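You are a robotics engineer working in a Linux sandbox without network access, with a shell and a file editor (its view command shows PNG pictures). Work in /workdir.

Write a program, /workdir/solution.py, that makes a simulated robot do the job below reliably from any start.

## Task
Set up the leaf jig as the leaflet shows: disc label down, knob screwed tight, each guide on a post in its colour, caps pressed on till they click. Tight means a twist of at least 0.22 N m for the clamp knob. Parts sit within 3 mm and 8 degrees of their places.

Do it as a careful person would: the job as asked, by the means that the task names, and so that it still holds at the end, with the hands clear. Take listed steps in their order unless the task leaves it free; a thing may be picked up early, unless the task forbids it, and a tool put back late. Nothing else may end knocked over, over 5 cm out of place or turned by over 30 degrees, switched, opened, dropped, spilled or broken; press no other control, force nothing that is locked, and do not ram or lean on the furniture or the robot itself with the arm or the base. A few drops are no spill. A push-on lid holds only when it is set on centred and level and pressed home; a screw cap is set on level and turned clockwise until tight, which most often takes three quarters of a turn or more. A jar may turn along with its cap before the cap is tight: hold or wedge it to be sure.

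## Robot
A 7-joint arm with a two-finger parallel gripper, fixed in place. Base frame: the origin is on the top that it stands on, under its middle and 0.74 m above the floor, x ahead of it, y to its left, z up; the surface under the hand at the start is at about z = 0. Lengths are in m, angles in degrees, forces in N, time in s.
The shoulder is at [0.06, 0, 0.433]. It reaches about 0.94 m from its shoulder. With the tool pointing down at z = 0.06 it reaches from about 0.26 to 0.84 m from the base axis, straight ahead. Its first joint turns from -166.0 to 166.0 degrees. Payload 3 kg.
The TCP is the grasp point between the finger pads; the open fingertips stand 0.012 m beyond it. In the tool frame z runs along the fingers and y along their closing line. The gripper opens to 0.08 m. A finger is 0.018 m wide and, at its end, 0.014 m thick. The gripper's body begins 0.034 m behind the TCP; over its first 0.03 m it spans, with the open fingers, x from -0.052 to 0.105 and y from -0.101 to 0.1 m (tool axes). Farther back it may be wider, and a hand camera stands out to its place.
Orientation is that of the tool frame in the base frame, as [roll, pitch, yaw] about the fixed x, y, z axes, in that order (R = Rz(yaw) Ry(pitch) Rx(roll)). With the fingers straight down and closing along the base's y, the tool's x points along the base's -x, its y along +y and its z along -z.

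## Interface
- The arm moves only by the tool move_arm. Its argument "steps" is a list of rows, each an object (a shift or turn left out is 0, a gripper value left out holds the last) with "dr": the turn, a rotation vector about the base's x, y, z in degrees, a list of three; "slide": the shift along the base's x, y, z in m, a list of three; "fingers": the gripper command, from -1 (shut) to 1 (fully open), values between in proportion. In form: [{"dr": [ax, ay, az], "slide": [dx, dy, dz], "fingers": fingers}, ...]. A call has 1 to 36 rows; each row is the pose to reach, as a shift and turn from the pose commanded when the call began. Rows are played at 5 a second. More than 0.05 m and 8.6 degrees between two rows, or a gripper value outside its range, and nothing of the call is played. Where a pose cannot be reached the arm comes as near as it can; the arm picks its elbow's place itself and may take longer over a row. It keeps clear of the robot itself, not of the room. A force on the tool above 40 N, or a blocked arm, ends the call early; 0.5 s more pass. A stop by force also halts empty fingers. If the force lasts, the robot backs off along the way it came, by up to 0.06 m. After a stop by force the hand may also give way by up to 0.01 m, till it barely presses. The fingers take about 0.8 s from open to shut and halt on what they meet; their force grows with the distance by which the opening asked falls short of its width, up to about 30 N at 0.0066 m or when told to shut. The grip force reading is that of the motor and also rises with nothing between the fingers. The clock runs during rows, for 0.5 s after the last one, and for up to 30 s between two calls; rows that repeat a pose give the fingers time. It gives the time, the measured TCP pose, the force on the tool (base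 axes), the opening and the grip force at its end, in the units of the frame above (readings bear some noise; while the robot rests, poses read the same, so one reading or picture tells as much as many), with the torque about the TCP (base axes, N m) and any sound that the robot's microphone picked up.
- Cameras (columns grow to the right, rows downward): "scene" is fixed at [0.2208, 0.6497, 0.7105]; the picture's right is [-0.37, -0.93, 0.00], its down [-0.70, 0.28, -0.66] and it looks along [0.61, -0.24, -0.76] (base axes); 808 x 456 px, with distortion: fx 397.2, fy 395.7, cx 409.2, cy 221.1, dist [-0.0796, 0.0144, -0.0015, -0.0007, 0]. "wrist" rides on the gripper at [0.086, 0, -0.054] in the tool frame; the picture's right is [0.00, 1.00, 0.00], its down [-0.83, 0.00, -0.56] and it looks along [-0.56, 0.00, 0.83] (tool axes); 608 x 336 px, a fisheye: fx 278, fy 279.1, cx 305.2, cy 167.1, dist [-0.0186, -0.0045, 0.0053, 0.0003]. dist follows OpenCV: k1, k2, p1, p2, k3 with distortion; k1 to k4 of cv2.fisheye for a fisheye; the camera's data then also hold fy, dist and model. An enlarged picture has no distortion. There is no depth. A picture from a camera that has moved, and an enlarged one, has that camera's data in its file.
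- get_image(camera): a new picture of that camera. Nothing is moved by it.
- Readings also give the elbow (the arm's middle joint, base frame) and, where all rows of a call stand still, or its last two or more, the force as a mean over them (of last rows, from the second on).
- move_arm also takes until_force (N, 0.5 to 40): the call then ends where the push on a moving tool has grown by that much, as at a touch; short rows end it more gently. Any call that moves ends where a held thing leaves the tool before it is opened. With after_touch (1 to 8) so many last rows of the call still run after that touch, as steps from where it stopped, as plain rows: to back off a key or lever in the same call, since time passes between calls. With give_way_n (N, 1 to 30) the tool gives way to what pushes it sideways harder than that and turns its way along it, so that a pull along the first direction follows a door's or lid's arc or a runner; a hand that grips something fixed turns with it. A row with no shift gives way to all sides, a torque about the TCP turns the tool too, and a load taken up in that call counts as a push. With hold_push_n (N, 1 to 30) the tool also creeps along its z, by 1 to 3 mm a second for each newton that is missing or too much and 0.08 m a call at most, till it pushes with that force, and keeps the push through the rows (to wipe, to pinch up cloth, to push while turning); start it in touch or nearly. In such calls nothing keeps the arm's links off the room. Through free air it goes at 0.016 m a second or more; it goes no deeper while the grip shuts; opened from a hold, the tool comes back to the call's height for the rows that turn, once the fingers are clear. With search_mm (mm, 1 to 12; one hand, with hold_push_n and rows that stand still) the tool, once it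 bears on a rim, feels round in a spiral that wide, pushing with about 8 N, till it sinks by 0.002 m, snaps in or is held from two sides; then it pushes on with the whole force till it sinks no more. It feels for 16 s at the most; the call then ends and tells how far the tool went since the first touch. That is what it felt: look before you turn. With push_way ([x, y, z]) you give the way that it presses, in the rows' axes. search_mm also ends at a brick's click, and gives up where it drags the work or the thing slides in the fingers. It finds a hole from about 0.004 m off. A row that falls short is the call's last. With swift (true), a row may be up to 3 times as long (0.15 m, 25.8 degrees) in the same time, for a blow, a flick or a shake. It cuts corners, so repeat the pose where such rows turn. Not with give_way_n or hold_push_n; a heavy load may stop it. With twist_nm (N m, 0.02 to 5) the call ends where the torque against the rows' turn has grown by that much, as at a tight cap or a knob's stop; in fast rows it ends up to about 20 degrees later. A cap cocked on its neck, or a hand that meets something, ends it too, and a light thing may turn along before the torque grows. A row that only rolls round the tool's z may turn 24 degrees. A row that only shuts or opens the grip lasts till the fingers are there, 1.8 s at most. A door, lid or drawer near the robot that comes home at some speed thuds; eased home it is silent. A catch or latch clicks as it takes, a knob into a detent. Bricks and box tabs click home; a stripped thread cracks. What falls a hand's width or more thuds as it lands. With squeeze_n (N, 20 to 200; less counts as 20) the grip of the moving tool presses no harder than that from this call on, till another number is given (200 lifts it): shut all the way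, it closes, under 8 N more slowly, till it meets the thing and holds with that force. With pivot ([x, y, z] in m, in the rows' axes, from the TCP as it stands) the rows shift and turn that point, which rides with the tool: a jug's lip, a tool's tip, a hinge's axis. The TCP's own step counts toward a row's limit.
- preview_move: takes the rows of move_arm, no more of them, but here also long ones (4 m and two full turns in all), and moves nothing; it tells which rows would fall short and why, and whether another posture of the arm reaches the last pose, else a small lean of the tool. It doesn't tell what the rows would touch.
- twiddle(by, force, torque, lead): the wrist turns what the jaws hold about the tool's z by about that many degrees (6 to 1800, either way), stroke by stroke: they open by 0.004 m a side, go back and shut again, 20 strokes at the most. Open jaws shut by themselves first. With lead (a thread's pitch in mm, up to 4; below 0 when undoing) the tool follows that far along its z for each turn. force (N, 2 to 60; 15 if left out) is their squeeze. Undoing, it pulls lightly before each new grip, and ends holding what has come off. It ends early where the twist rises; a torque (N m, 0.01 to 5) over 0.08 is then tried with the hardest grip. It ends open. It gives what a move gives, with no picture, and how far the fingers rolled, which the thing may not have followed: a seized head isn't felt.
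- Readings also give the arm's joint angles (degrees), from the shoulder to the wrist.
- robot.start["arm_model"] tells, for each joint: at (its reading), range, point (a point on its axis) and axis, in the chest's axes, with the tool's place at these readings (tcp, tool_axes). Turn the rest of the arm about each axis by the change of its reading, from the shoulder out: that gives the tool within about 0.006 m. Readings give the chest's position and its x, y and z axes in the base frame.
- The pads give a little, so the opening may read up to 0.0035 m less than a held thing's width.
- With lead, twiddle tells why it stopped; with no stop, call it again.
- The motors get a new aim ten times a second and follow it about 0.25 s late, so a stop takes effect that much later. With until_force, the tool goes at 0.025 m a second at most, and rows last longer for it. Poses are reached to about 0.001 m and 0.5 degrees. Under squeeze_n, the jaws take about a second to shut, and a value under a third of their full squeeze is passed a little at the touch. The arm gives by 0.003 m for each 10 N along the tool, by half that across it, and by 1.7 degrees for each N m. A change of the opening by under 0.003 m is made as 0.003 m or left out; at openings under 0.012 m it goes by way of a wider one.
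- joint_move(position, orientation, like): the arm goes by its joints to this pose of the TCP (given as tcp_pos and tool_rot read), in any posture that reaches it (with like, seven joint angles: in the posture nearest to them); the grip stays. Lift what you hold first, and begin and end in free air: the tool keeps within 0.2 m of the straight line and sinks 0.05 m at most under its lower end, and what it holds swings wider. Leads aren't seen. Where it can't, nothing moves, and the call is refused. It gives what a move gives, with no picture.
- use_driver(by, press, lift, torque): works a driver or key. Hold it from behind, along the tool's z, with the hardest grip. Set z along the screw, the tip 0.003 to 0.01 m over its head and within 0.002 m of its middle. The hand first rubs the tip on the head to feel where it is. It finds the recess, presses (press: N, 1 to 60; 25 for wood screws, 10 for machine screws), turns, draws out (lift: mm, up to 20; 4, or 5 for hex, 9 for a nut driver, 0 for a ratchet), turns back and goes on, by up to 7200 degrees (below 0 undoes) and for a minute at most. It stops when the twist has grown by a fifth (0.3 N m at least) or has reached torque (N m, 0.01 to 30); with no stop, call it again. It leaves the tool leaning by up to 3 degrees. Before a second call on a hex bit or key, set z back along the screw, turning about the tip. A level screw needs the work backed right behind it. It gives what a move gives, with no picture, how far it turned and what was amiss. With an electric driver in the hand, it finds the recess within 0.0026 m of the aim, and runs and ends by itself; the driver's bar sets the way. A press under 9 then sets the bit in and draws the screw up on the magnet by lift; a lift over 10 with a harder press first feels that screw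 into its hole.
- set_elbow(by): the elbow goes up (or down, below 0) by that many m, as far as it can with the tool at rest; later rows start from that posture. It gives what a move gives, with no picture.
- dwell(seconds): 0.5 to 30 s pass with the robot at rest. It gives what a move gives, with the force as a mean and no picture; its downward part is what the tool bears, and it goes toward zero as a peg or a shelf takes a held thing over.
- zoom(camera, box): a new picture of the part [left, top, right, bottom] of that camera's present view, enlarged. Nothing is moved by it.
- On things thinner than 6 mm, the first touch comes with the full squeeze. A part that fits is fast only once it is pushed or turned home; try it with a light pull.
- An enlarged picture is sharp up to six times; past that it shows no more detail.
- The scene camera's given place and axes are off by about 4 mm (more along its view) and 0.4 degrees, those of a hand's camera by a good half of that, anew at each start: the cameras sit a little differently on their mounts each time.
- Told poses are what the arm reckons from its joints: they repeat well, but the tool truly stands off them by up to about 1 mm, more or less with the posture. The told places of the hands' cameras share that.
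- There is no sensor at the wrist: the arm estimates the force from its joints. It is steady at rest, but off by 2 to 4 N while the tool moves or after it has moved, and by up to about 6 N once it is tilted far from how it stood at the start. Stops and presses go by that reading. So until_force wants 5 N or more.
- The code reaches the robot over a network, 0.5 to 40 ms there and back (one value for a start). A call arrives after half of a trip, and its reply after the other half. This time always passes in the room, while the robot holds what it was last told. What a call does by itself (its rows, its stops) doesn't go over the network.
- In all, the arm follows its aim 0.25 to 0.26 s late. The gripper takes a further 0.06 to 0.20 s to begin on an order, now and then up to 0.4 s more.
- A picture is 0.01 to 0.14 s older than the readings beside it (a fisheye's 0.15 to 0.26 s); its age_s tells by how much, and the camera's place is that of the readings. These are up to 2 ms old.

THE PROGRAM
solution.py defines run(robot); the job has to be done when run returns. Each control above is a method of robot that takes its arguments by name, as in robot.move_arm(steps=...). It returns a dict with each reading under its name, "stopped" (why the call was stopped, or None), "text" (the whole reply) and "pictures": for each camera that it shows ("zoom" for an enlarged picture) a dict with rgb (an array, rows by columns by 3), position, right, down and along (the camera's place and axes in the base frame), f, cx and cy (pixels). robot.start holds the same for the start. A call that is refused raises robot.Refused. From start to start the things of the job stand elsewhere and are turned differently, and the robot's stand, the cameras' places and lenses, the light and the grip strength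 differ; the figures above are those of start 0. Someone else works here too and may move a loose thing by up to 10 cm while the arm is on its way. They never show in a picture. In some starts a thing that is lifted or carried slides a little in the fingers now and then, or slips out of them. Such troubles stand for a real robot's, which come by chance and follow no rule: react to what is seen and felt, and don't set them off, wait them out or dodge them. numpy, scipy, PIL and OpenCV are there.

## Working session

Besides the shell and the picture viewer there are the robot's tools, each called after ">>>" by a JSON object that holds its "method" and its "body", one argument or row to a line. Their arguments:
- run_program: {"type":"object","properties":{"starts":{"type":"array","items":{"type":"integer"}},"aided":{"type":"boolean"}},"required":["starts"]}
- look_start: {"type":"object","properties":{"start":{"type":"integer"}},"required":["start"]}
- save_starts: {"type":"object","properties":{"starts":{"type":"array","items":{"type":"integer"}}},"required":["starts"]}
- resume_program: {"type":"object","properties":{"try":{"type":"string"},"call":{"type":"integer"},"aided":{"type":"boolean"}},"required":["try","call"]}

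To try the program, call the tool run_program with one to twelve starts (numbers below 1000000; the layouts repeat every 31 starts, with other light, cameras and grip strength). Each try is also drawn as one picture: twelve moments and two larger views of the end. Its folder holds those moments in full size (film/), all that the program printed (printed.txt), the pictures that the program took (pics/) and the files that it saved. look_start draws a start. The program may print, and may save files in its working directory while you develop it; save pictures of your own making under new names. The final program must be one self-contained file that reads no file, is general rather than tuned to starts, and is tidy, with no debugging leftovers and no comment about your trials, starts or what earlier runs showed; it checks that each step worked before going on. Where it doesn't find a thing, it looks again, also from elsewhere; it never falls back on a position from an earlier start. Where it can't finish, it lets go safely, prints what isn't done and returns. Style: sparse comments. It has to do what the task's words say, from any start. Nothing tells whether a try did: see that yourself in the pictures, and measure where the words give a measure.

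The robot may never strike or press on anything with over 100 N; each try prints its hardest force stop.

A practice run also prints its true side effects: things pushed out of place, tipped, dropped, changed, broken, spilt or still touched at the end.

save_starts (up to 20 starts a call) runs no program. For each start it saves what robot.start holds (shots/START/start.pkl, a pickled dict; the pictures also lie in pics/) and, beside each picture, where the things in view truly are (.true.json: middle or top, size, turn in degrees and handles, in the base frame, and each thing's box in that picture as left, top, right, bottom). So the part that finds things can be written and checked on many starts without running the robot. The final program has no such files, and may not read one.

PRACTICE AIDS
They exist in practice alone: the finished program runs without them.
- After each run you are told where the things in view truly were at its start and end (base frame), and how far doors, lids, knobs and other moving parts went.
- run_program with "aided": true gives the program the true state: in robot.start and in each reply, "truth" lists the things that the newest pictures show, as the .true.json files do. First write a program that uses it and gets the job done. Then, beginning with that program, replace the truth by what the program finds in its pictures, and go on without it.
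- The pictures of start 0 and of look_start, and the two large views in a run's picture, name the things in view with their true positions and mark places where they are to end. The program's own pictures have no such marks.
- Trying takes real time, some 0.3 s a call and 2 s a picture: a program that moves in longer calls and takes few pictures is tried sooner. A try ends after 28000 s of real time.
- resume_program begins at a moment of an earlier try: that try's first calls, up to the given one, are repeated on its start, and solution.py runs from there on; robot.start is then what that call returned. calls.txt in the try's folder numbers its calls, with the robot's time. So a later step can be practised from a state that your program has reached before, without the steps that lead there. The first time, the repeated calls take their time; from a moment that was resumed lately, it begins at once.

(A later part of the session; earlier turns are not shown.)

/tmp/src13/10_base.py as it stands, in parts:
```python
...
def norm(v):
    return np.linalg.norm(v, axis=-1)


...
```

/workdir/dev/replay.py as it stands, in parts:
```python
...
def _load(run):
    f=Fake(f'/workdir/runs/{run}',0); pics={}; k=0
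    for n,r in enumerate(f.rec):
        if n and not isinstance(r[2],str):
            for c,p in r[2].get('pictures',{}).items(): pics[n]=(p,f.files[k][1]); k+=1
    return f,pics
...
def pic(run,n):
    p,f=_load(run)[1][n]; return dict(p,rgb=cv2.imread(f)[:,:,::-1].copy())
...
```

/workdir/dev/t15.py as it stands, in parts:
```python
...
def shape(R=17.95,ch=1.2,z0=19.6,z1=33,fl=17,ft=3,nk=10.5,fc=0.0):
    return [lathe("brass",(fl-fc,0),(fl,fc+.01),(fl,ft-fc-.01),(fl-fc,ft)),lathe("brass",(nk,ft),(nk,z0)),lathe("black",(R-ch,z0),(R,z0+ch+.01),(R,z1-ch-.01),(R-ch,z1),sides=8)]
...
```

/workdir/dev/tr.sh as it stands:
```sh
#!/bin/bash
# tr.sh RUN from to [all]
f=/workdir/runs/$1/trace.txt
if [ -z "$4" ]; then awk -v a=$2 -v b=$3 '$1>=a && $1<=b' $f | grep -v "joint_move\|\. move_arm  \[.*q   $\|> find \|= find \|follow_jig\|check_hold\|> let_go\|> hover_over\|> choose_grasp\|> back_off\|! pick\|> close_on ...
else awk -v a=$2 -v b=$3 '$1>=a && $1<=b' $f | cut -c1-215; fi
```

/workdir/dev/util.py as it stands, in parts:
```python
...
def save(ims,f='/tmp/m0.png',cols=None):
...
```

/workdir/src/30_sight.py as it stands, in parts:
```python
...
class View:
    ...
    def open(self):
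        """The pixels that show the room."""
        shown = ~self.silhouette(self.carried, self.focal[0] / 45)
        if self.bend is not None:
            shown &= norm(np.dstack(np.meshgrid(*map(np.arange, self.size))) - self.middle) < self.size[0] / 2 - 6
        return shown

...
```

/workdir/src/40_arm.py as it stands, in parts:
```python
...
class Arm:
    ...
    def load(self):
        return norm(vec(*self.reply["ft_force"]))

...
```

View /workdir/runs/019_start15/film.png

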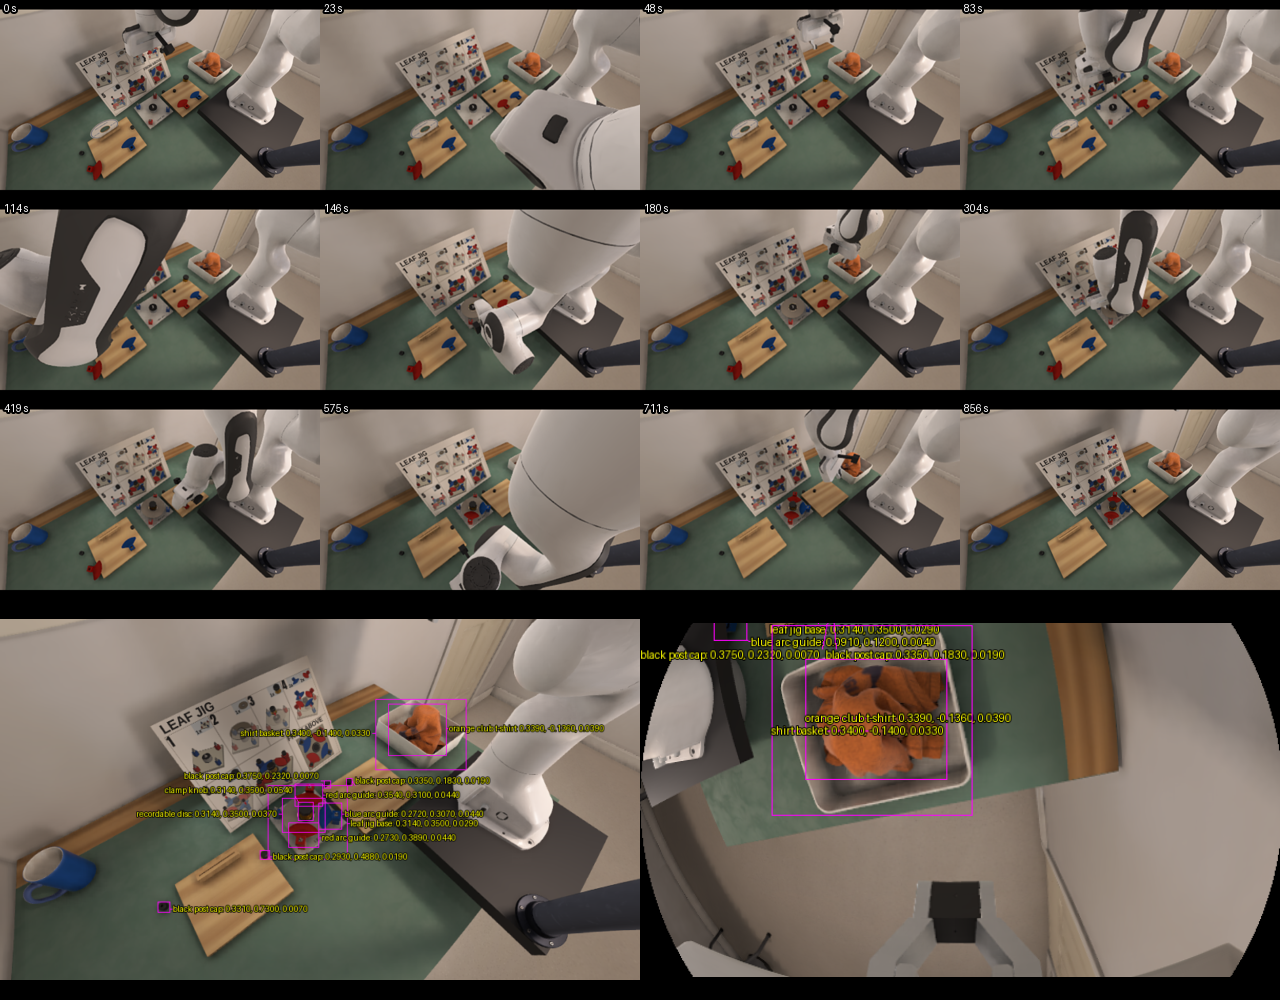

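```bash
cd /workdir && dev/tr.sh 019_start15 285 322; echo ...; dev/tr.sh 019_start15 345 357; echo ...; dev/tr.sh 019_start15 405 439 all
```

```text
 289   = examine [[V,V,V],[227.3 698.4  17. ]] 1.3s
 289   = recognise Fit(<[248.  717.8   4.5] tilt 15.7@91 x@-137.1> s=0.88 sup=356) 1.6s
 289     truth red arc guide [ 0.3 -0.1  0.4] 16
 289  > plan red guide <[248.  717.8   4.5] tilt 15.7@91 x@-137.1> [V,V,V]
 289   = plan_grasps [66] 0.6s
 289  = plan [Grasp(<[251.2 722.8  18. ] tilt 172.5@-135 x@45.0> open 30 inhand <[-3.9  0.  14.3] tilt 176.6@-0 x@180.0> cost 2.70),[  74.   74.    1.   53.    3.   60. -153.]] 0.7s
 294    fit Fit(<[247.7 718.    4.6] tilt 15.7@90 x@-137.1> s=0.85 sup=93) moved [-0.3  0.1  0.1] [0.  0.1 0. ]
 297   . move_arm {'until_force': 7} [250.6 722.8  18.5] F [-0.6 -0.6  0.1] w 0.0296 0.1 q   
 301     fit Fit(<[246.2 719.2  48.4] tilt 12.1@43 x@-134.7> s=0.44 sup=-11) moved [-0.3 -0.1 -1.2] [-0.5  1.2  0.1]
 301    held <[-3.9  0.  14.3] tilt 176.6@-0 x@180.0>
 301 > lower [red guide on red post 2]
 307      fit Fit(<[369.5 296.5  82.7] tilt 1.6@-56 x@135.7> s=0.45 sup=-9) moved [ 0.1  0.1 -1.3] [1.2 0.7 0.2]
 307     held <[-3.9  0.  14.3] tilt 176.6@-0 x@180.0>
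 307      fit Fit(<[313.9 349.8   0.2] tilt 0.0@-44 x@135.7> s=0.94 sup=116) moved [-0.3 -0.1 -0. ] [-0.   0.  -0.1]
 307  = hover_over [red guide on red post 2,<[371.2 293.7  52. ] tilt 176.6@-44 x@-44.3>] 0.3s
 309  . move_arm {'until_force': 7} [371.6 294.3  67.4] F [-0.7 -0.5 -1.5] w 0.0216 28.0 q  stopped in row 5: the force on the tool changed by as much as was asked; the commanded pose now lies on the ro 
 310  . move_arm {'hold_push_n': 8, 'search_mm': 3} [371.5 292.8  61. ] F [-1.   1.2 -1. ] w 0.0216 28.3 q  stopped in row 3: it sank and bears again, or is held from two sides; the commanded pose is now the measure
 310 ! lower Trouble("the red guide didn't go on")
 312 > lower [red guide on red post 2]
 316      fit Fit(<[368.9 296.1  82.7] tilt 1.4@-67 x@136.1> s=0.45 sup=-10) moved [ 0.1  0.1 -1.2] [1.3 0.5 0.3]
 316     held <[-3.9  0.  14.3] tilt 176.6@-0 x@180.0>
 316      fit Fit(<[314.  349.6   0.2] tilt 0.0@-45 x@135.7> s=0.90 sup=105) moved [ 0.1 -0.1 -0. ] [0. 0. 0.]
 316  = hover_over [red guide on red post 2,<[371.4 293.7  52. ] tilt 176.6@-44 x@-44.3>] 0.3s
 318  . move_arm {'until_force': 7} [370.8 294.1  67.2] F [-0.8 -1.1 -1.1] w 0.0216 27.8 q  stopped in row 5: the force on the tool changed by as much as was asked; the commanded pose now lies on the ro 
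 319  . move_arm {'hold_push_n': 8, 'search_mm': 3} [371.5 293.   60.6] F [ 0.7  0.  -0.3] w 0.0216 27.9 q  stopped in row 3: it sank and bears again, or is held from two sides; the commanded pose is now the measure
 319 ! lower Trouble("the red guide didn't go on")
 321 > set_down
...
 346   = examine [[V,V,V],[ 45.8 499.9  17. ]] 1.4s
 346   = recognise Fit(<[ 72.1 500.3  -0.2] tilt 0.3@7 x@179.9> s=0.96 sup=397) 1.3s
 346     truth red arc guide [ 0.8  0.3 -0.7] 0
 346  > plan red guide <[ 72.1 500.3  -0.2] tilt 0.3@7 x@179.9> [V,V,V]
 346   = plan_grasps [47] 0.3s
 346  = plan [Grasp(<[ 72.2 500.3  14.1] tilt 179.7@-173 x@179.9> open 36 inhand <[ 0.   0.  14.3] tilt 180.0@95 x@-0.0> cost 0.00),[ 88.  39.   0. 131.   0.  11.  88.]] 0.4s
 351    fit Fit(<[ 72.  500.1  -0. ] tilt 0.2@19 x@179.9> s=1.00 sup=140) moved [-0.1 -0.2  0.2] [-0.  -0.1 -0.1]
 354   . move_arm {'until_force': 7} [ 72.1 500.8  14.3] F [-0.7 -0.4  0.4] w 0.0356 0.0 q   
 356  . move_arm  [ 72.  500.4  59.4] F [ 0.2 -1.4 -0.7] w 0.0 21.7 q  stopped in row 6: the held thing left the tool; the commanded pose is now the measured one 
...
 405    . joint_move  [277.3 124.6 171. ] F [ 1.5  0.3 -0.3] w 0.0356 0.2 q [ 34   5  -4 159   0  50  -1]  
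 410    . joint_move  [328.1 159.4 231.8] F [ 0.8 -0.5 -0.1] w 0.0356 0.1 q [ 34  -8  -3 160  -1  45 -90]  
 411    . joint_move  [367.9 184.1 307.8] F [-1.5 -2.5 -0.5] w 0.0356 0.0 q [  32  -21   -2  162   -1   40 -180]  
 416    . joint_move  [372.7  35.2 307.8] F [-1.3 -1.5 -1.3] w 0.0356 0.1 q [   8  -31   -3  169   -2   42 -144]  
 420   = examine [[V,V,V],[241.2 106.   17. ]] 1.8s
 420   = recognise Fit(<[215.3 106.8  12.8] tilt 0.1@-20 x@-0.0> s=0.94 sup=405) 1.7s
 420     truth blue arc guide [ 0.3 -0.2  0.1] 0
 420  = find [<[215.3 106.8  12.8] tilt 0.1@-20 x@-0.0>,[V,V,V]] 3.5s
 420  > plan blue guide <[215.3 106.8  12.8] tilt 0.1@-20 x@-0.0> [V,V,V]
 420   = plan_grasps [12] 0.3s
 420  = plan [Grasp(<[215.3 106.8  27.1] tilt 179.9@160 x@-0.0> open 36 inhand <[ 0.   0.  14.3] tilt 180.0@-90 x@-0.0> cost 0.30),[ -14.   31.   22.  162. -135.   16.  -38.]] 0.4s
 421  . move_arm  [372.8  35.5 307.7] F [-1.5 -1.5 -1.3] w 0.0356 0.1 q   
 422  . joint_move  [366.8  27.5 192. ] F [-1.5 -1.7 -0.4] w 0.0356 0.1 q [ -2  -4   9 167 -66  26 -92]  
 423  . joint_move  [215.2 107.   99.9] F [ 0.  -2.  -1.8] w 0.0356 0.1 q [ -12   23   22  166 -131   11  -41]  
 424  . move_arm  [215.1 107.3  71.7] F [-0.1 -0.7 -0.3] w 0.0356 0.0 q   
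 426    fit Fit(<[215.6 106.8  12.4] tilt 0.2@-180 x@0.0> s=1.00 sup=155) moved [ 0.3 -0.1 -0.3] [-0.  -0.3  0. ]
 426  > close_on blue guide Grasp(<[215.6 106.7  26.7] tilt 179.9@160 x@-0.0> open 36 inhand <[ 0.   0.  14.3] tilt 180.0@-90 x@-0.0> cost 0.30)
 428   . move_arm  [215.  107.4  71.8] F [-0.3 -0.8 -0.5] w 0.0356 0.1 q   
 429   . move_arm {'until_force': 7} [215.5 107.3  26.7] F [ 0.5 -2.   0.5] w 0.0356 0.1 q   
 430   . move_arm  [215.5 107.3  26.7] F [ 0.5 -1.8  0.8] w 0.0216 28.3 q   
 431  . move_arm  [215.2 107.1  71.5] F [-1.5 -1.6 -0.7] w 0.0216 27.7 q   
 433  > check_hold V
 433     fit Fit(<[215.4 107.2  57.1] tilt 0.1@126 x@-0.1> s=0.99 sup=129) moved [ 0.2  0.1 -0. ] [-0.1 -0.3 -0.1]
 433  = check_hold 0.0002 0.0s
 433    held <[ 0.2 -0.1 14.3] tilt 179.7@-160 x@0.1>
 433 > lower [blue guide on blue post 2]
 433  > hover_over [blue guide on blue post 2]
 434   . move_arm  [214.9 107.3 119.6] F [-0.3 -2.  -2.2] w 0.0 22.3 q  stopped in row 3: the held thing left the tool; the commanded pose is now the measured one 
 434  ! hover_over Trouble("the arm didn't get there (stopped in row 3: the held thing left the tool; the commanded pose is now the measured one)")
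 434 ! lower Trouble("the arm didn't get there (stopped in row 3: the held thing left the tool; the commanded pose is now the measured one)")
 434 > back_off
 435 > pick blue guide
 435  > find blue guide
 435   = best_lead [214.9 107.2  17. ] 0.0s
 435   > examine blue guide [214.9 107.2  17. ]
 436    . joint_move  [304.2  80.8 130.4] F [ 1.1 -1.5 -1.1] w 0.0 21.7 q [  8  10  11 166 -60  28 -22]  
 437    . joint_move  [253.2 121.1 170.8] F [ 2.6 -0.6 -1.6] w 0.0 21.7 q [ 23   3   7 163   5  48   3]  
 439   = examine [[],[214.9 107.2  17. ]] 0.5s
 439   = recognise Fit(None s=0.00 sup=0) 0.0s
 439   = best_lead [544.6 895.3  17. ] 0.0s
 439   > examine blue guide [544.6 895.3  17. ]
 439   ! examine Trouble('there is no room to look')
 439  ! find Trouble('there is no room to look')
 439 ! pick Trouble('there is no room to look')
 439 > back_off
```

```bash
cd /workdir && dev/tr.sh 019_start29 120 190; echo ...; dev/tr.sh 019_start27 530 548
```

```text
 134   = examine [[V,V,V],[426.3  84.2  17. ]] 1.2s
 134   = recognise Fit(<[425.9  85.1  34.1] tilt 179.2@82 x@-130.6> s=0.88 sup=433) 2.1s
 134     truth clamp knob [-0.1  0.3  0.6] 180
 134  > plan knob <[425.9  85.1  34.1] tilt 179.2@82 x@-130.6> [V,V,V]
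 134   = plan_grasps [Grasp(<[425.9  88.2  15.6] tilt 135.0@-91 x@-90.7> open 49 inhand <[ 15.4  -0.  -10.8] tilt 45.8@-180 x@50.3> cost 15.05),Grasp(<[426.1  86.5  17.3] tilt 135.0@-101 x@-100.6> open 49 inhand <[ 
 134  = plan [Grasp(<[426.3  86.4  17.3] tilt 135.0@-111 x@-110.4> open 49 inhand <[ 12.8  -0.  -10.8] tilt 45.8@-180 x@27.6> cost 14.86),[ 34.  39.  -9. 131. -31.  50. -15.]] 0.8s
 138  . move_arm  [426.6  86.1  68.6] F [-1.5  2.3  1. ] w 0.0489 0.0 q  stopped in row 4: the force on the tool passed its limit at 40 N (the readings are from after the stop); the c 
 140 > pick knob
 140   = best_lead [425.8  85.4  17. ] 0.0s
 140   > examine knob [425.8  85.4  17. ]
 159   = examine [[V,V,V],[425.7  86.1  17. ]] 1.2s
 159   = recognise Fit(<[425.8  85.   34. ] tilt 179.0@59 x@-131.3> s=0.89 sup=445) 2.1s
 159     truth clamp knob [-0.   0.2  0.6] 180
 159  > plan knob <[425.8  85.   34. ] tilt 179.0@59 x@-131.3> [V,V,V]
 159   = plan_grasps [Grasp(<[426.2  86.4  17.3] tilt 135.0@-101 x@-101.6> open 49 inhand <[ 12.9   0.  -10.8] tilt 45.9@-180 x@39.7> cost 14.84),Grasp(<[426.4  86.3  17.3] tilt 135.0@-111 x@-111.5> open 49 inhand <
 159  = plan [Grasp(<[426.4  86.3  17.3] tilt 135.0@-111 x@-111.5> open 49 inhand <[ 12.9   0.  -10.8] tilt 46.0@-180 x@27.6> cost 16.83),[ 33.  39.  -8. 131. -32.  51. -14.]] 0.8s
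 163  . move_arm  [425.7  85.8  68.9] F [-2.4  2.8  1.8] w 0.0489 0.0 q  stopped in row 4: the force on the tool passed its limit at 46 N (the readings are from after the stop); the c 
 165 > pick knob
 165   = best_lead [420.4  85.4  17. ] 0.0s
 165   > examine knob [420.4  85.4  17. ]
 184   = examine [[V,V,V],[425.3  84.7  17. ]] 1.2s
 184   = recognise Fit(<[425.7  84.8  34. ] tilt 179.3@76 x@-131.2> s=0.90 sup=421) 2.2s
 184     truth clamp knob [-0.2  0.   0.5] 180
 184  > plan knob <[425.7  84.8  34. ] tilt 179.3@76 x@-131.2> [V,V,V]
 184   = plan_drags [71] 5.4s
 184  = plan [Drag(<[419.  91.  49.] tilt 144.0@-105 x@75.0> by [70.  0.  0.] cost 4.00),[  18.   29.    4.  139.  -45.   45. -192.]] 5.5s
...
 532     fit Fit(<[182.1 370.6  45.6] tilt 0.1@98 x@-149.0> s=1.00 sup=103) moved [ 0.1  0.2 -0.3] [-0.2 -0.   0.6]
 532    held <[ 0.2  0.2 14.5] tilt 179.8@6 x@-100.6>
 532 > lower [cap on blue post 1]
 539      fit Fit(<[184.3 421.1  85.2] tilt 0.0@71 x@-18.2> s=1.00 sup=104) moved [ 0.1  0.1 -0.1] [ 0.1 -0.   0.2]
 539     held <[ 0.   0.2 14.7] tilt 179.7@1 x@-100.8>
 539      fit Fit(<[242.7 472.6   0.6] tilt 0.0@96 x@131.3> s=0.85 sup=78) moved [0.7 0.6 0. ] [-0. -0. -0.]
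 539  = hover_over [cap on blue post 1,<[185.  421.6  66.5] tilt 179.7@-120 x@-119.5>] 0.2s
 541  . move_arm {'until_force': 7} [184.7 422.   67.9] F [-0.9  0.8  0.5] w 0.0173 28.6 q  stopped in row 5: the force on the tool changed by as much as was asked; the commanded pose now lies on the ro 
 542  . move_arm {'hold_push_n': 25, 'search_mm': 3} [184.9 421.7  67.8] F [ 0.1 -0.1  4.6] w 0.0173 28.7 q  stopped in row 3: it sank and bears again, or is held from two sides; the commanded pose is now the measur
 543  . move_arm {'hold_push_n': 30} [184.8 421.4  65.9] F [-1.9 -8.  26.8] w 0.0173 29.2 q   {'heard': 'snap'}
 544   . move_arm  [184.7 421.4  65.7] F [ 0.4 -0.1  0.3] w 0.0252 0.1 q  stopped in row 2: the force on the tool passed its limit at 40 N (the readings are from after the stop); the c 
 545 > finish
 545  > height_over cap on blue post 1
```

```bash
cd /workdir && ls runs/019_start15/ runs/019_start15/film | head -40; ls runs/019_start15/pics | sed -n '1,400p' | tr '\n' ' ' | cut -c1-2500; sed -n 1,80p dev/replay.py
```

```text
runs/019_start15/:
calls.txt
cases.pkl
film
film.png
pics
printed.txt
replies.pkl
solution.py
trace.txt

runs/019_start15/film:
00_0s.png
01_23s.png
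02_48s.png
03_83s.png
04_114s.png
05_146s.png
06_180s.png
07_304s.png
08_419s.png
09_575s.png
10_711s.png
11_856s.png
000_scene.json 000_scene.png 000_wrist.json 000_wrist.png 006_wrist.json 006_wrist.png 009_wrist.json 009_wrist.png 013_wrist.json 013_wrist.png 016_wrist.json 016_wrist.png 020_wrist.json 020_wrist.png 023_wrist.json 023_wrist.png 028_wrist.json 028_wrist.png 032_wrist.json 032_wrist.png 035_wrist.json 035_wrist.png 039_wrist.json 039_wrist.png 042_wrist.json 042_wrist.png 046_wrist.json 046_wrist.png 051_zoom.json 051_zoom.png 056_zoom.json 056_zoom.png 064_zoom.json 064_zoom.png 070_zoom.json 070_zoom.png 077_zoom.json 077_zoom.png 080_zoom.json 080_zoom.png 087_wrist.json 087_wrist.png 089_zoom.json 089_zoom.png 092_wrist.json 092_wrist.png 095_zoom.json 095_zoom.png 098_wrist.json 098_wrist.png 100_zoom.json 100_zoom.png 106_zoom.json 106_zoom.png 114_zoom.json 114_zoom.png 121_wrist.json 121_wrist.png 123_zoom.json 123_zoom.png 128_zoom.json 128_zoom.png 137_zoom.json 137_zoom.png 143_zoom.json 143_zoom.png 148_wrist.json 148_wrist.png 150_zoom.json 150_zoom.png 156_wrist.json 156_wrist.png 158_zoom.json 158_zoom.png 161_wrist.json 161_wrist.png 164_zoom.json 164_zoom.png 169_zoom.json 169_zoom.png 177_zoom.json 177_zoom.png 182_zoom.json 182_zoom.png 207_zoom.json 207_zoom.png 212_zoom.json 212_zoom.png 216_wrist.json 216_wrist.png 218_zoom.json 218_zoom.png 223_wrist.json 223_wrist.png 225_zoom.json 225_zoom.png 230_wrist.json 230_wrist.png 232_zoom.json 232_zoom.png 239_zoom.json 239_zoom.png 245_zoom.json 245_zoom.png 250_zoom.json 250_zoom.png 258_zoom.json 258_zoom.png 262_zoom.json 262_zoom.png 265_wrist.json 265_wrist.png 267_zoom.json 267_zoom.png 270_wrist.json 270_wrist.png 272_zoom.json 272_zoom.png 276_wrist.json 276_wrist.png 279_zoom.json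 279_zoom.png 284_zoom.json 284_zoom.png 291_zoom.json 291_zoom.png 296_zoom.json 296_zoom.png 304_zoom.json 304_zoom.png 309_zoom.json 309_zoom.png 313_wrist.json 313_wrist.png 315_zoom.json 315_zoom.png 318_wrist.json 318_wrist.png 320_zoom.json 320_zoom.png 325_wrist.json 325_wrist.png 327_zoom.json 327_zoom.png 332_zoom.json 332_zoom.png 339_zoom.json 339_zoom.png 346_zoom.json 346_zoom.png 355_zoom.json 355_zoom.png 364_wrist.json 364_wrist.png 373_wrist.json 373_wrist.png 375_zoom.json 375_zoom.png 378_wrist.json 378_wrist.png 380_zoom.json 380_zoom.png 384_wrist.json 384_wrist.png 386_zoom.json 386_zoom.png 391_zoom.json 391_zoom.png 402_wrist.json 402_wrist.png 404_zoom.json 404_zoom.png 408_wrist.json 408_wrist.png 410_zoom.json 410_zoom.png 414_wrist.json 414_wrist.png 416_zoom.json 416_zoom.
"""replay.py RUN [stop_call] : feeds recorded replies to the current sources; use from other scripts via play()"""
import pickle,glob,sys,os
REPLAY=True
_own=globals().get('OWN')
_src=open(glob.glob(f'/workdir/runs/{_own}')[0]+'/solution.py').read().split('# ======== DEV TRACE')[0] if _own else ''.join(open(f).read() for f in sorted(glob.glob('/workdir/src/*.py')))
exec(_src+open('/workdir/dev/trace.py').read())
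from util import save
class Stop(BaseException): pass
class Fake:
    class Refused(Exception): pass
    def __init__(s,run,stop):
        s.run=run; s.rec=pickle.load(open(run+'/replies.pkl','rb')); s.n=0; s.stop=stop; s.start=s.fill(s.rec[0],0)
        s.files=sorted((int(os.path.basename(f).split('_')[0]),f) for f in glob.glob(run+'/pics/*.png') if not os.path.basename(f).startswith('000'))
    def fill(s,r,n):
        for c,p in r.get('pictures',{}).items():
            f=f'{s.run}/pics/000_{c}.png' if n==0 else s.files.pop(0)[1]
            p['rgb']=cv2.imread(f)[:,:,::-1].copy()
        return r
    def __getattr__(s,name):
        def call(**k):
            s.n+=1
            if s.n>s.stop or s.n>=len(s.rec): raise Stop('end')
            nm,kk,r=s.rec[s.n]
            if nm!=name: raise Stop(f'diverged at {s.n}: {name} vs {nm}')
            if isinstance(r,str): raise s.Refused(r)
            return s.fill(r,s.n)
        return call
JOBS=[]
_init=Job.__init__
def _i(self,robot): _init(self,robot); JOBS.append(self)
Job.__init__=_i
_RUN=run
def play(run,stop=10**9):
    run=f'/workdir/runs/{run}'
    try: _RUN(Fake(run,stop))
    except Stop as e:
        import sys; print(e); tb=sys.exc_info()[2]; fr={}
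        while tb: fr[tb.tb_frame.f_code.co_name]=tb.tb_frame.f_locals; tb=tb.tb_next
        return JOBS[-1],fr
    return JOBS[-1],{}
def heights(r,k=2,top=TALL):
    im=cv2.applyColorMap((np.sqrt(np.minimum(1,r.height/top))*255).astype(np.uint8),cv2.COLORMAP_JET)[::-1,::-1,::-1]
    return cv2.resize(im,None,fx=k,fy=k,interpolation=cv2.INTER_NEAREST)
COL=dict(green=(0,160,0),wood=(200,160,90),white=(255,255,255),red=(255,0,0),bluish=(0,200,255),blue=(0,0,255),brass=(255,255,0),black=(255,0,255))
def lab(v):
    im=np.full(v.rgb.shape,70,np.uint8)
    for k,c in COL.items(): im[v.masks[k]]=c
    im[~v.open]=v.rgb[~v.open]
    return im
def draw(v,scene,k=1):
    im=cv2.resize(np.clip(v.rgb*1.3,0,255).astype(np.uint8),None,fx=k,fy=k,interpolation=cv2.INTER_CUBIC)
    for shape,pose in scene:
        if pose is None: continue
        pts=visible_outline(shape,pose,[s for s in v.carried if s[0] is not shape],v.camera.p)[0]
        for u in ((v.pixels(pose@pts)+.5)*k-.5).round().astype(int): cv2.circle(im,tuple(int(a) for a in u),1,(255,255,0),-1)
    return im
def show_fits(a,b,cols=4,w=400):
    ims=[]
    for n,shape,pose,views in _S['fits']:
        if a<=n<=b:
            for v in views:
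                im=draw(v,[(shape,pose)]); im=cv2.resize(im,(w,w*im.shape[0]//im.shape[1]),interpolation=cv2.INTER_AREA); cv2.putText(im,str(n),(3,14),0,.5,(255,255,0)); ims.append(im)
    save(ims[:cols*3],cols=min(cols,len(ims)))
def tail(n=20,pat=''): print('\n'.join(l[:230] for l in [l for l in _log if pat in l][-n:]))

import gzip
KINDS={k.name:k for k in [*LOOSE_KINDS,DISC]}; SEATS={x.name:x for x in [DISC_SEAT,KNOB_SEAT,*GUIDE_SEATS,*CAP_SEATS]}
@lru_cache(2)
def _load(run):
    f=Fake(f'/workdir/runs/{run}',0); pics={}; k=0
    for n,r in enumerate(f.rec):
        if n and not isinstance(r[2],str):
            for c,p in r[2].get('pictures',{}).items(): pics[n]=(p,f.files[k][1]); k+=1
    return f,pics
def cases(run,what=None): return [c for c in pickle.load(gzip.open(f'/workdir/runs/{run}/cases.pkl')) if what in (None,c['what'])]
def pic(run,n):
    p,f=_load(run)[1][n]; return dict(p,rgb=cv2.imread(f)[:,:,::-1].copy())
def thaw(run,c):
    """-> job, kind, views, where"""
    if isinstance(c,int): c=[x for x in cases(run) if x['n']>=c][0]
```

```bash
cd /workdir/dev && sed -n 80,120p replay.py; cat util.py; cat > /tmp/a.py <<'E'
exec(open('replay.py').read())
run='019_start15'
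f,pics=_load(run)
ks=[n for n in pics if 430<=n<=500]; print(ks)
ims=[cv2.resize(pic(run,300)['rgb'],(420,420)),cv2.resize(pic(run,301)['rgb'],(420,420))] if 300 in pics else []
print([n for n in pics if 290<=n<=320])
im=cv2.imread(f'/workdir/runs/{run}/film/11_856s.png')[:,:,::-1]; print(im.shape)
a=[cv2.resize(pic(run,n)['rgb'],(608,336)) for n in (301,307,439)]
h,w=im.shape[:2]
a.append(cv2.resize(im[int(h*.3):int(h*.7),int(w*.55):int(w*.95)],(608,336),interpolation=cv2.INTER_CUBIC))
save(a,cols=2)
E
python3 /tmp/a.py
```

```text
    if isinstance(c,int): c=[x for x in cases(run) if x['n']>=c][0]
    job=Job(_load(run)[0]); r=job.room; P=lambda p: p and Pose(*p); eye=job.arm.eye
    eye.mount,eye.cast=P(c['mount']),c['cast']; job.arm.joints=c['joints']; job.arm.aim=job.arm.pose=P(c['aim'])
    r.jig,r.rack,r.leaflet=P(c['jig']),P(c['rack']),P(c['leaflet']); r.seated=[SEATS[x] for x in c['seated']]
    r.carved.set(c['carved']/500); r.table=np.unpackbits(c['table'])[:r.carved.height.size].reshape(r.carved.height.shape)>0; r.redraw()
    views=[]
    for n,hand,w,held in c['views']:
        hand=P(hand); views.append(View(pic(run,n),eye,hand,[(hand_shape(round(w/MM)),hand)]+([(KINDS[held[0]].shape,hand@P(held[1]))] if held else [])))
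    _S['truth']=c['truth']
    return job,KINDS[c['kind']],views,(P(c['where']) if isinstance(c['where'],tuple) else c['where'])
import json, numpy as np, cv2
from lib0 import *
def load(f):
    f=f.replace('.png','')
    c=json.load(open(f+'.json'))
    for k in ('position','right','down','along'): c[k]=np.array(c[k])
    c['rgb']=cv2.imread(f+'.png')[:,:,::-1].copy()
    return c
def rectify(c,O,ex,ey,xr,yr,res,grid=.01,gain=1.):
    xs=np.arange(xr[0],xr[1],res); ys=np.arange(yr[0],yr[1],res)
    X,Y=np.meshgrid(xs,ys)
    P=O+X.reshape(-1,1)*ex+Y.reshape(-1,1)*ey
    uv=project(c,P).astype(np.float32).reshape(*X.shape,2)
    im=cv2.remap(c['rgb'],uv[...,0],uv[...,1],cv2.INTER_CUBIC)
    im=np.clip(im*float(gain),0,255).astype(np.uint8)
    if grid:
        o=im.copy()
        for g in np.arange(np.ceil(xr[0]/grid),xr[1]/grid):
            u=int(round((g*grid-xr[0])/res)); cv2.line(o,(u,0),(u,im.shape[0]),(0,255,0) if g else (255,0,0),1)
        for g in np.arange(np.ceil(yr[0]/grid),yr[1]/grid):
            u=int(round((g*grid-yr[0])/res)); cv2.line(o,(0,u),(im.shape[1],u),(0,255,0) if g else (255,0,0),1)
        im=cv2.addWeighted(im,.75,o,.25,0)
        for g in np.arange(np.ceil(xr[0]/grid),xr[1]/grid):
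            u=int(round((g*grid-xr[0])/res))
            if grid/res>30 or g%2==0: cv2.putText(im,f'{g*grid*1000:.0f}',(u+1,10),0,.35,(255,255,0))
        for g in np.arange(np.ceil(yr[0]/grid),yr[1]/grid):
            u=int(round((g*grid-yr[0])/res)); cv2.putText(im,f'{g*grid*1000:.0f}',(0,u-1),0,.35,(255,255,0))
    return im
def save(ims,f='/tmp/m0.png',cols=None):
    cols=cols or len(ims)
    h=max(i.shape[0] for i in ims); w=max(i.shape[1] for i in ims)
    m=np.zeros((h*((len(ims)+cols-1)//cols),w*cols,3),np.uint8)
    for j,i in enumerate(ims):
        if i.ndim==2: i=np.dstack([i]*3)
        m[(j//cols)*h:(j//cols)*h+i.shape[0],(j%cols)*w:(j%cols)*w+i.shape[1]]=i
    cv2.imwrite(f,m[:,:,::-1])Traceback (most recent call last):
  File "/tmp/a.py", line 1, in <module>
    exec(open('replay.py').read())
    ~~~~^^^^^^^^^^^^^^^^^^^^^^^^^^
  File "<string>", line 7, in <module>
ModuleNotFoundError: No module named 'util'
```

```bash
cd /workdir/dev && PYTHONPATH=. python3 /tmp/a.py
```

```text
Traceback (most recent call last):
  File "/tmp/a.py", line 1, in <module>
    exec(open('replay.py').read())
    ~~~~^^^^^^^^^^^^^^^^^^^^^^^^^^
  File "<string>", line 6, in <module>
  File "<string>", line 11, in <module>
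ModuleNotFoundError: No module named 'cv2'
```

View /tmp/m0.png

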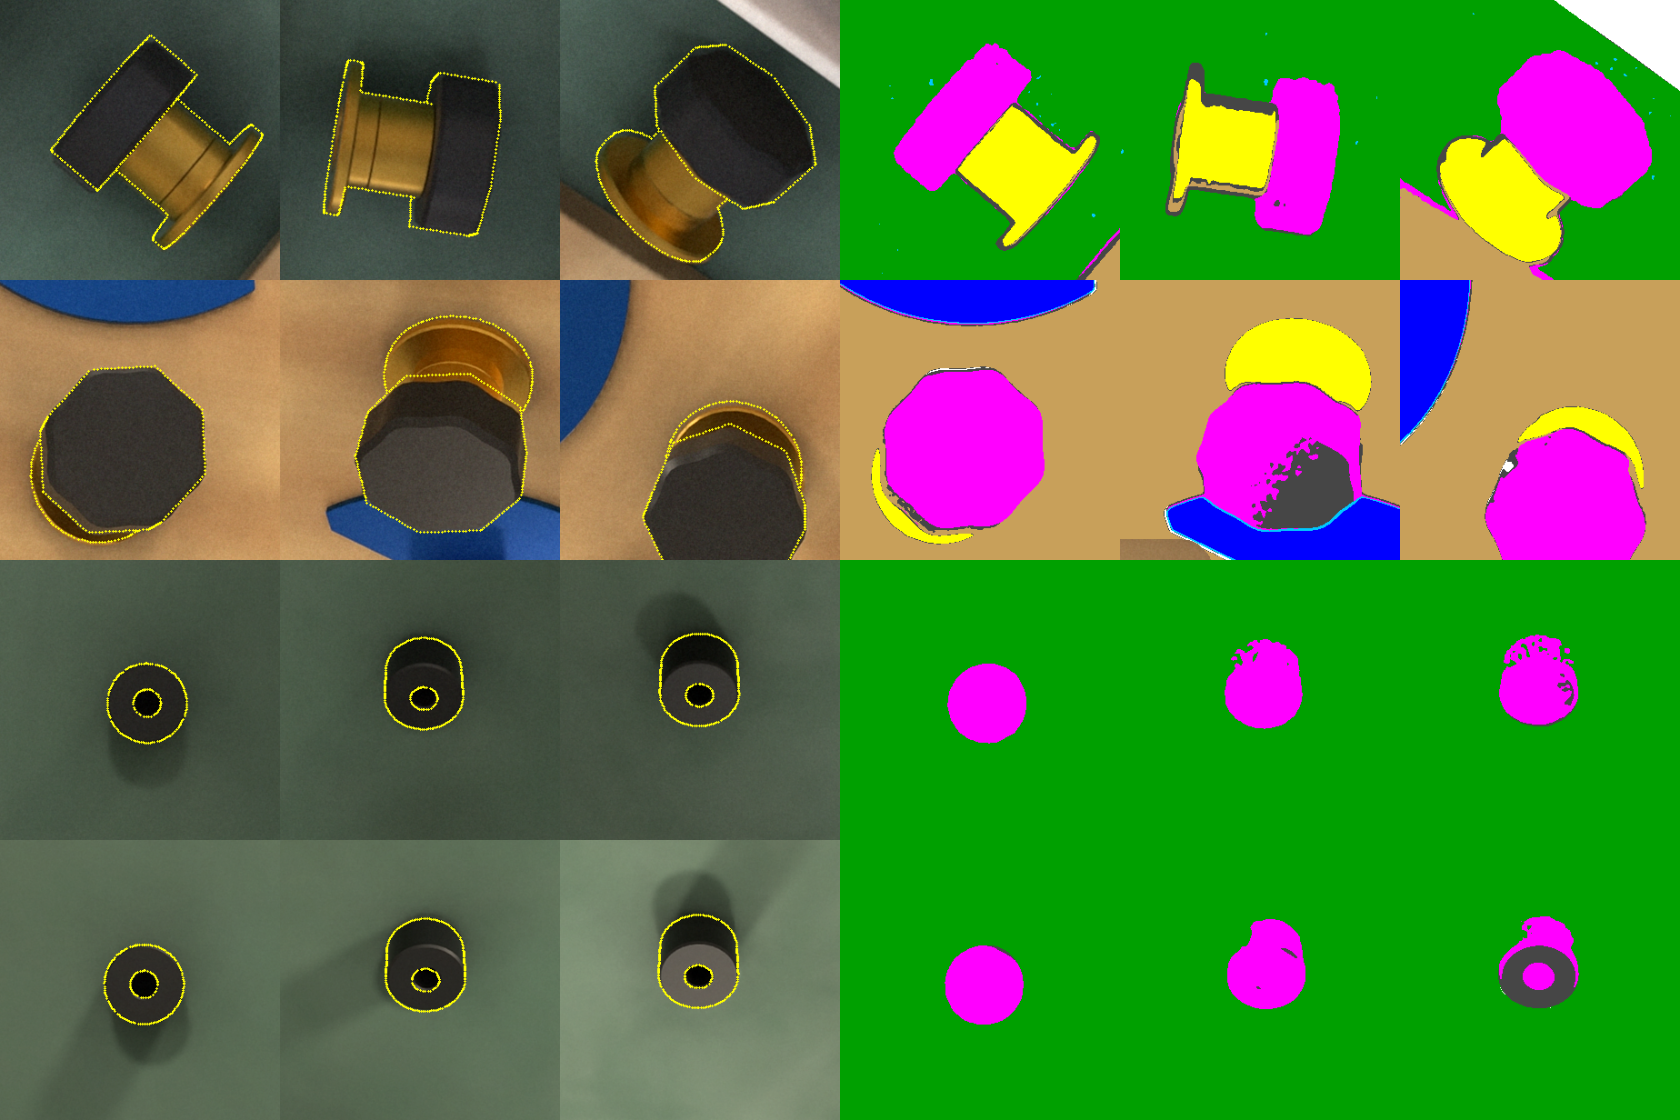

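```bash
cd /workdir/dev && cp /tmp/a.py a.py && python3 a.py
```

```text
[433, 439, 444, 447, 450, 453, 456, 460, 463, 466, 469, 472, 475, 482, 485, 488, 491, 494, 497]
[294, 301, 307, 316]
(400, 640, 3)
```

View /tmp/m0.png

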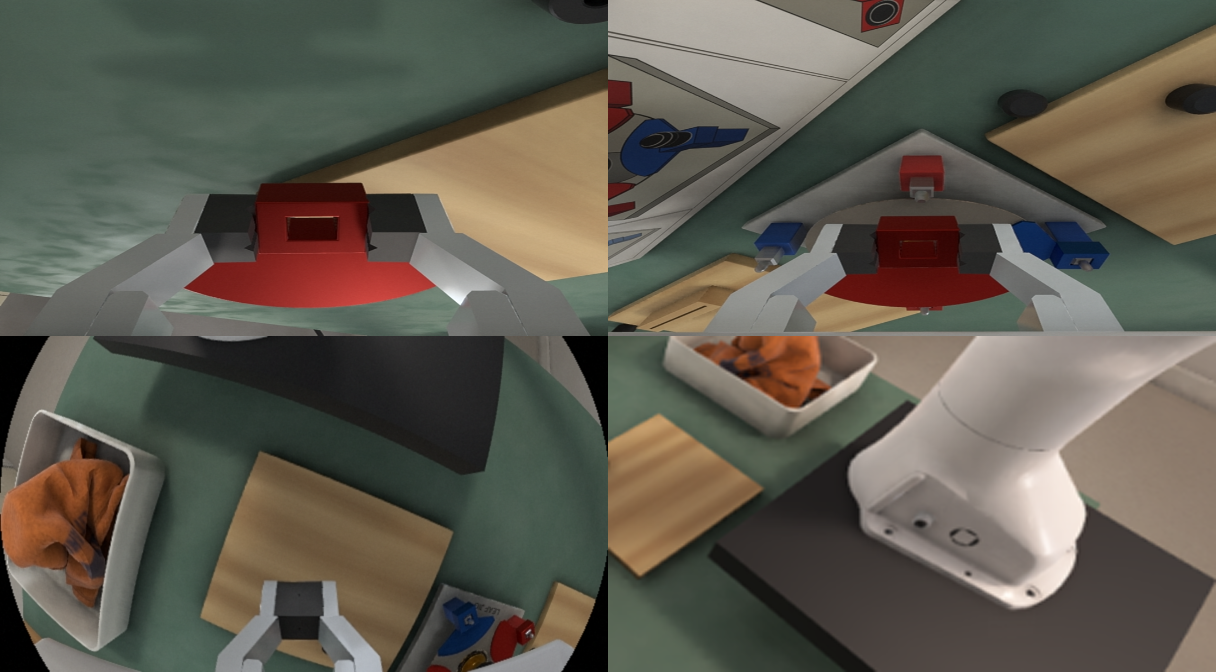

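```bash
cd /workdir/dev && cat > t15.py <<'E'
import pickle,glob,numpy as np,re
np.set_printoptions(suppress=True,precision=0)
for run in sorted(glob.glob('/workdir/runs/01[4-9]_*')+glob.glob('/workdir/runs/02*')):
    try: rec=pickle.load(open(run+'/replies.pkl','rb'))
    except Exception: continue
    last=None
    for n,r in enumerate(rec[1:],1):
        if isinstance(r[2],str): continue
        if r[2].get('truth'): last=r[2]['truth']
        if 'left the tool' in (r[2].get('stopped') or '') and last:
            p=np.array(r[2]['tcp_pos']); prev=np.array([x for x in rec[1:n] if not isinstance(x[2],str) and 'tcp_pos' in x[2]][-1][2]['tcp_pos'])
            parts=[t for t in last if any(k in t['name'] for k in('guide','cap','knob','recordable')) and 'board' not in t['name']]
            t=min(parts,key=lambda t:np.linalg.norm(np.array(t['centre'])-prev))
            others=[np.array(o['centre']) for o in parts if o is not t and o['name']==t['name']]
            after=None
            for q in rec[n+1:n+60]:
                if isinstance(q[2],str): continue
                c=[np.array(o['centre']) for o in q[2].get('truth') or [] if o['name']==t['name'] and all(np.linalg.norm(np.array(o['centre'])-x)>.004 for x in others)]
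                if c:
                    k=min(c,key=lambda c:np.linalg.norm((c-p)[:2]))
                    if after is None or np.linalg.norm((k-p)[:2])<np.linalg.norm((after-p)[:2]): after=k
                    if np.linalg.norm((k-p)[:2])<.05: break
            print(run[-11:],n,r[0],t['name'],'from',prev*1e3,'at',p*1e3,'->',None if after is None else after*1e3,'' if after is None else round(1e3*np.linalg.norm((after-p)[:2])))
E
python3 t15.py; cat t11.py | head -30
```

```text
014_start15 325 move_arm red arc guide from [248. 721.  22.] at [248. 720.  66.] -> [232. 708.  14.] 20
014_start15 357 joint_move black post cap from [248. 721. 130.] at [249. 547. 130.] -> [331. 730.   7.] 201
/014_start6 637 move_arm black post cap from [490. 250.  61.] at [489. 250. 281.] -> [479. -50.   9.] 300
/014_start7 614 move_arm black post cap from [ 80. 500.  86.] at [ 80. 500.  36.] -> [ 85. 491.  95.] 10
017_start13 181 move_arm clamp knob from [412. 115.  68.] at [411. 116. 120.] -> [507.  98.  17.] 98
017_start19 318 move_arm blue arc guide from [334.  30.  26.] at [333.  30.  72.] -> [342.  20.  19.] 13
/017_start9 244 move_arm red arc guide from [668. 377.  26.] at [668. 377.  71.] -> [679. 393.  19.] 19
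/018_start1 296 move_arm blue arc guide from [187. 564.  28.] at [180. 559.  62.] -> [178. 579.  17.] 20
018_start11 252 joint_move recordable disc from [253. 486. 225.] at [221. 476. 224.] -> [380. 525.   8.] 167
018_start15 325 move_arm red arc guide from [251. 722.  62.] at [251. 723. 100.] -> [221. 702.  15.] 36
/018_start6 275 move_arm blue arc guide from [215. 206.  27.] at [215. 206.  62.] -> [232. 206.  19.] 17
/018_start6 403 joint_move blue arc guide from [166. 610. 120.] at [205. 588. 135.] -> [203. 613.  19.] 25
019_start11 292 joint_move red arc guide from [140. 543. 119.] at [210. 575. 120.] -> [235. 552.  57.] 33
019_start15 356 move_arm red arc guide from [ 72. 501.  14.] at [ 72. 500.  59.] -> [ 52. 500.   7.] 20
019_start15 434 move_arm blue arc guide from [215. 107.  71.] at [215. 107. 120.] -> [ 91. 120.   4.] 125
/019_start2 228 move_arm clamp knob from [ 73. 500.  65.] at [ 74. 500. 100.] -> [100. 476.  17.] 36
019_start28 434 joint_move black post cap from [645. 404. 100.] at [637. 273. 139.] -> [642. 276.  19.] 6
019_start36 545 joint_move clamp knob from [477. 158. 150.] at [413. 348. 102.] -> [450. 161.  54.] 191
exec(open('replay.py').read())
ims=[]
for a in sys.argv[1:]:
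    rn,n=a.split(':')
    c=[c for c in cases(rn,'plan') if c['n']>=int(n)][0]
    job,kind,views,pose=thaw(rn,c); _S['job']=job; room=job.room
    local=surroundings(kind,pose,views,room)
    gs=plan_grasps(kind,pose,local,room)
    print(a,_f(pose),norm(flat(pose.p-job.chain.shoulder)))
    if gs:
        q,cost=job.chain.solve([g.pose for g in gs]); hr=room.arm_headroom(q)
        for g,qq,cc,h in sorted(zip(gs,q,cost,hr),key=lambda t:t[2])[:5]:
            p=job.chain.forward(qq)[0][0]
            print('   ',_f(g.pose),round(g.cost,1),qq.round(),round(cc,1),'miss',round(norm(p-g.pose.p)/MM,1),'head',round(h/MM))
    i,j=room.relief.index(pose.p); r=Relief(pose.p,0.2,2*MM); r.set(np.where(local.holds(r.cells),-local.gap(r.cells,0),-room.relief.gap(r.cells,0))); r.stamp([(kind.shape,pose)])
    ims+=[heights(r,2)]
    ims+=[cv2.resize(views[0].rgb,(402,402))]
save(ims,cols=4)
```

```bash
cd /workdir/dev && ./tr.sh 019_start29 134 139 all | cut -c1-170; python3 t11.py 019_start29:134
```

```text
 134   = examine [[V,V,V],[426.3  84.2  17. ]] 1.2s
 134   = recognise Fit(<[425.9  85.1  34.1] tilt 179.2@82 x@-130.6> s=0.88 sup=433) 2.1s
 134     truth clamp knob [-0.1  0.3  0.6] 180
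 134  = find [<[425.9  85.1  34.1] tilt 179.2@82 x@-130.6>,[V,V,V]] 3.4s
 134  > plan knob <[425.9  85.1  34.1] tilt 179.2@82 x@-130.6> [V,V,V]
 134   = plan_grasps [Grasp(<[425.9  88.2  15.6] tilt 135.0@-91 x@-90.7> open 49 inhand <[ 15.4  -0.  -10.8] tilt 45.8@-180 x@50.3> cost 15.05),Grasp(<[426.1  86.5  17.3]
 134  = plan [Grasp(<[426.3  86.4  17.3] tilt 135.0@-111 x@-110.4> open 49 inhand <[ 12.8  -0.  -10.8] tilt 45.8@-180 x@27.6> cost 14.86),[ 34.  39.  -9. 131. -31.  50. -
 135  . move_arm  [398.9 131.3 168.5] F [ 2.3  1.6 -0.1] w 0.0489 0.0 q   
 136  . joint_move  [397.  128.  140.5] F [0.7 5.5 1.2] w 0.0489 0.0 q [ 29  16  -5 149 -15  35  31]  
 137  . joint_move  [426.2  86.5 145.3] F [-1.2  5.3 -0.5] w 0.0489 0.0 q [ 34  25  -8 136 -31  58 -19]  
 138  . move_arm  [426.6  86.1  68.6] F [-1.5  2.3  1. ] w 0.0489 0.0 q  stopped in row 4: the force on the tool passed its limit at 40 N (the readings are from after the
 138 ! pick Trouble("the arm didn't get there (stopped in row 4: the force on the tool passed its limit at 40 N (the readings are from after the stop); the commanded pose
 138 > back_off
019_start29:134 <[425.9  85.1  34.1] tilt 179.2@82 x@-130.6> 0.37570790893769346
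    <[426.3  86.4  17.3] tilt 135.0@-111 x@-110.4> 14.9 [ 34.  46.  -9. 127. -32.  47. -13.] 0.1 miss 0.0 head 77
    <[426.1  86.5  17.3] tilt 135.0@-101 x@-100.6> 14.9 [ 38.  46. -11. 129. -39.  43. -13.] 0.2 miss 0.0 head 77
    <[425.9  88.2  15.6] tilt 135.0@-91 x@-90.7> 15.1 [ 41.  46. -13. 132. -48.  40. -12.] 0.2 miss 0.0 head 76
```

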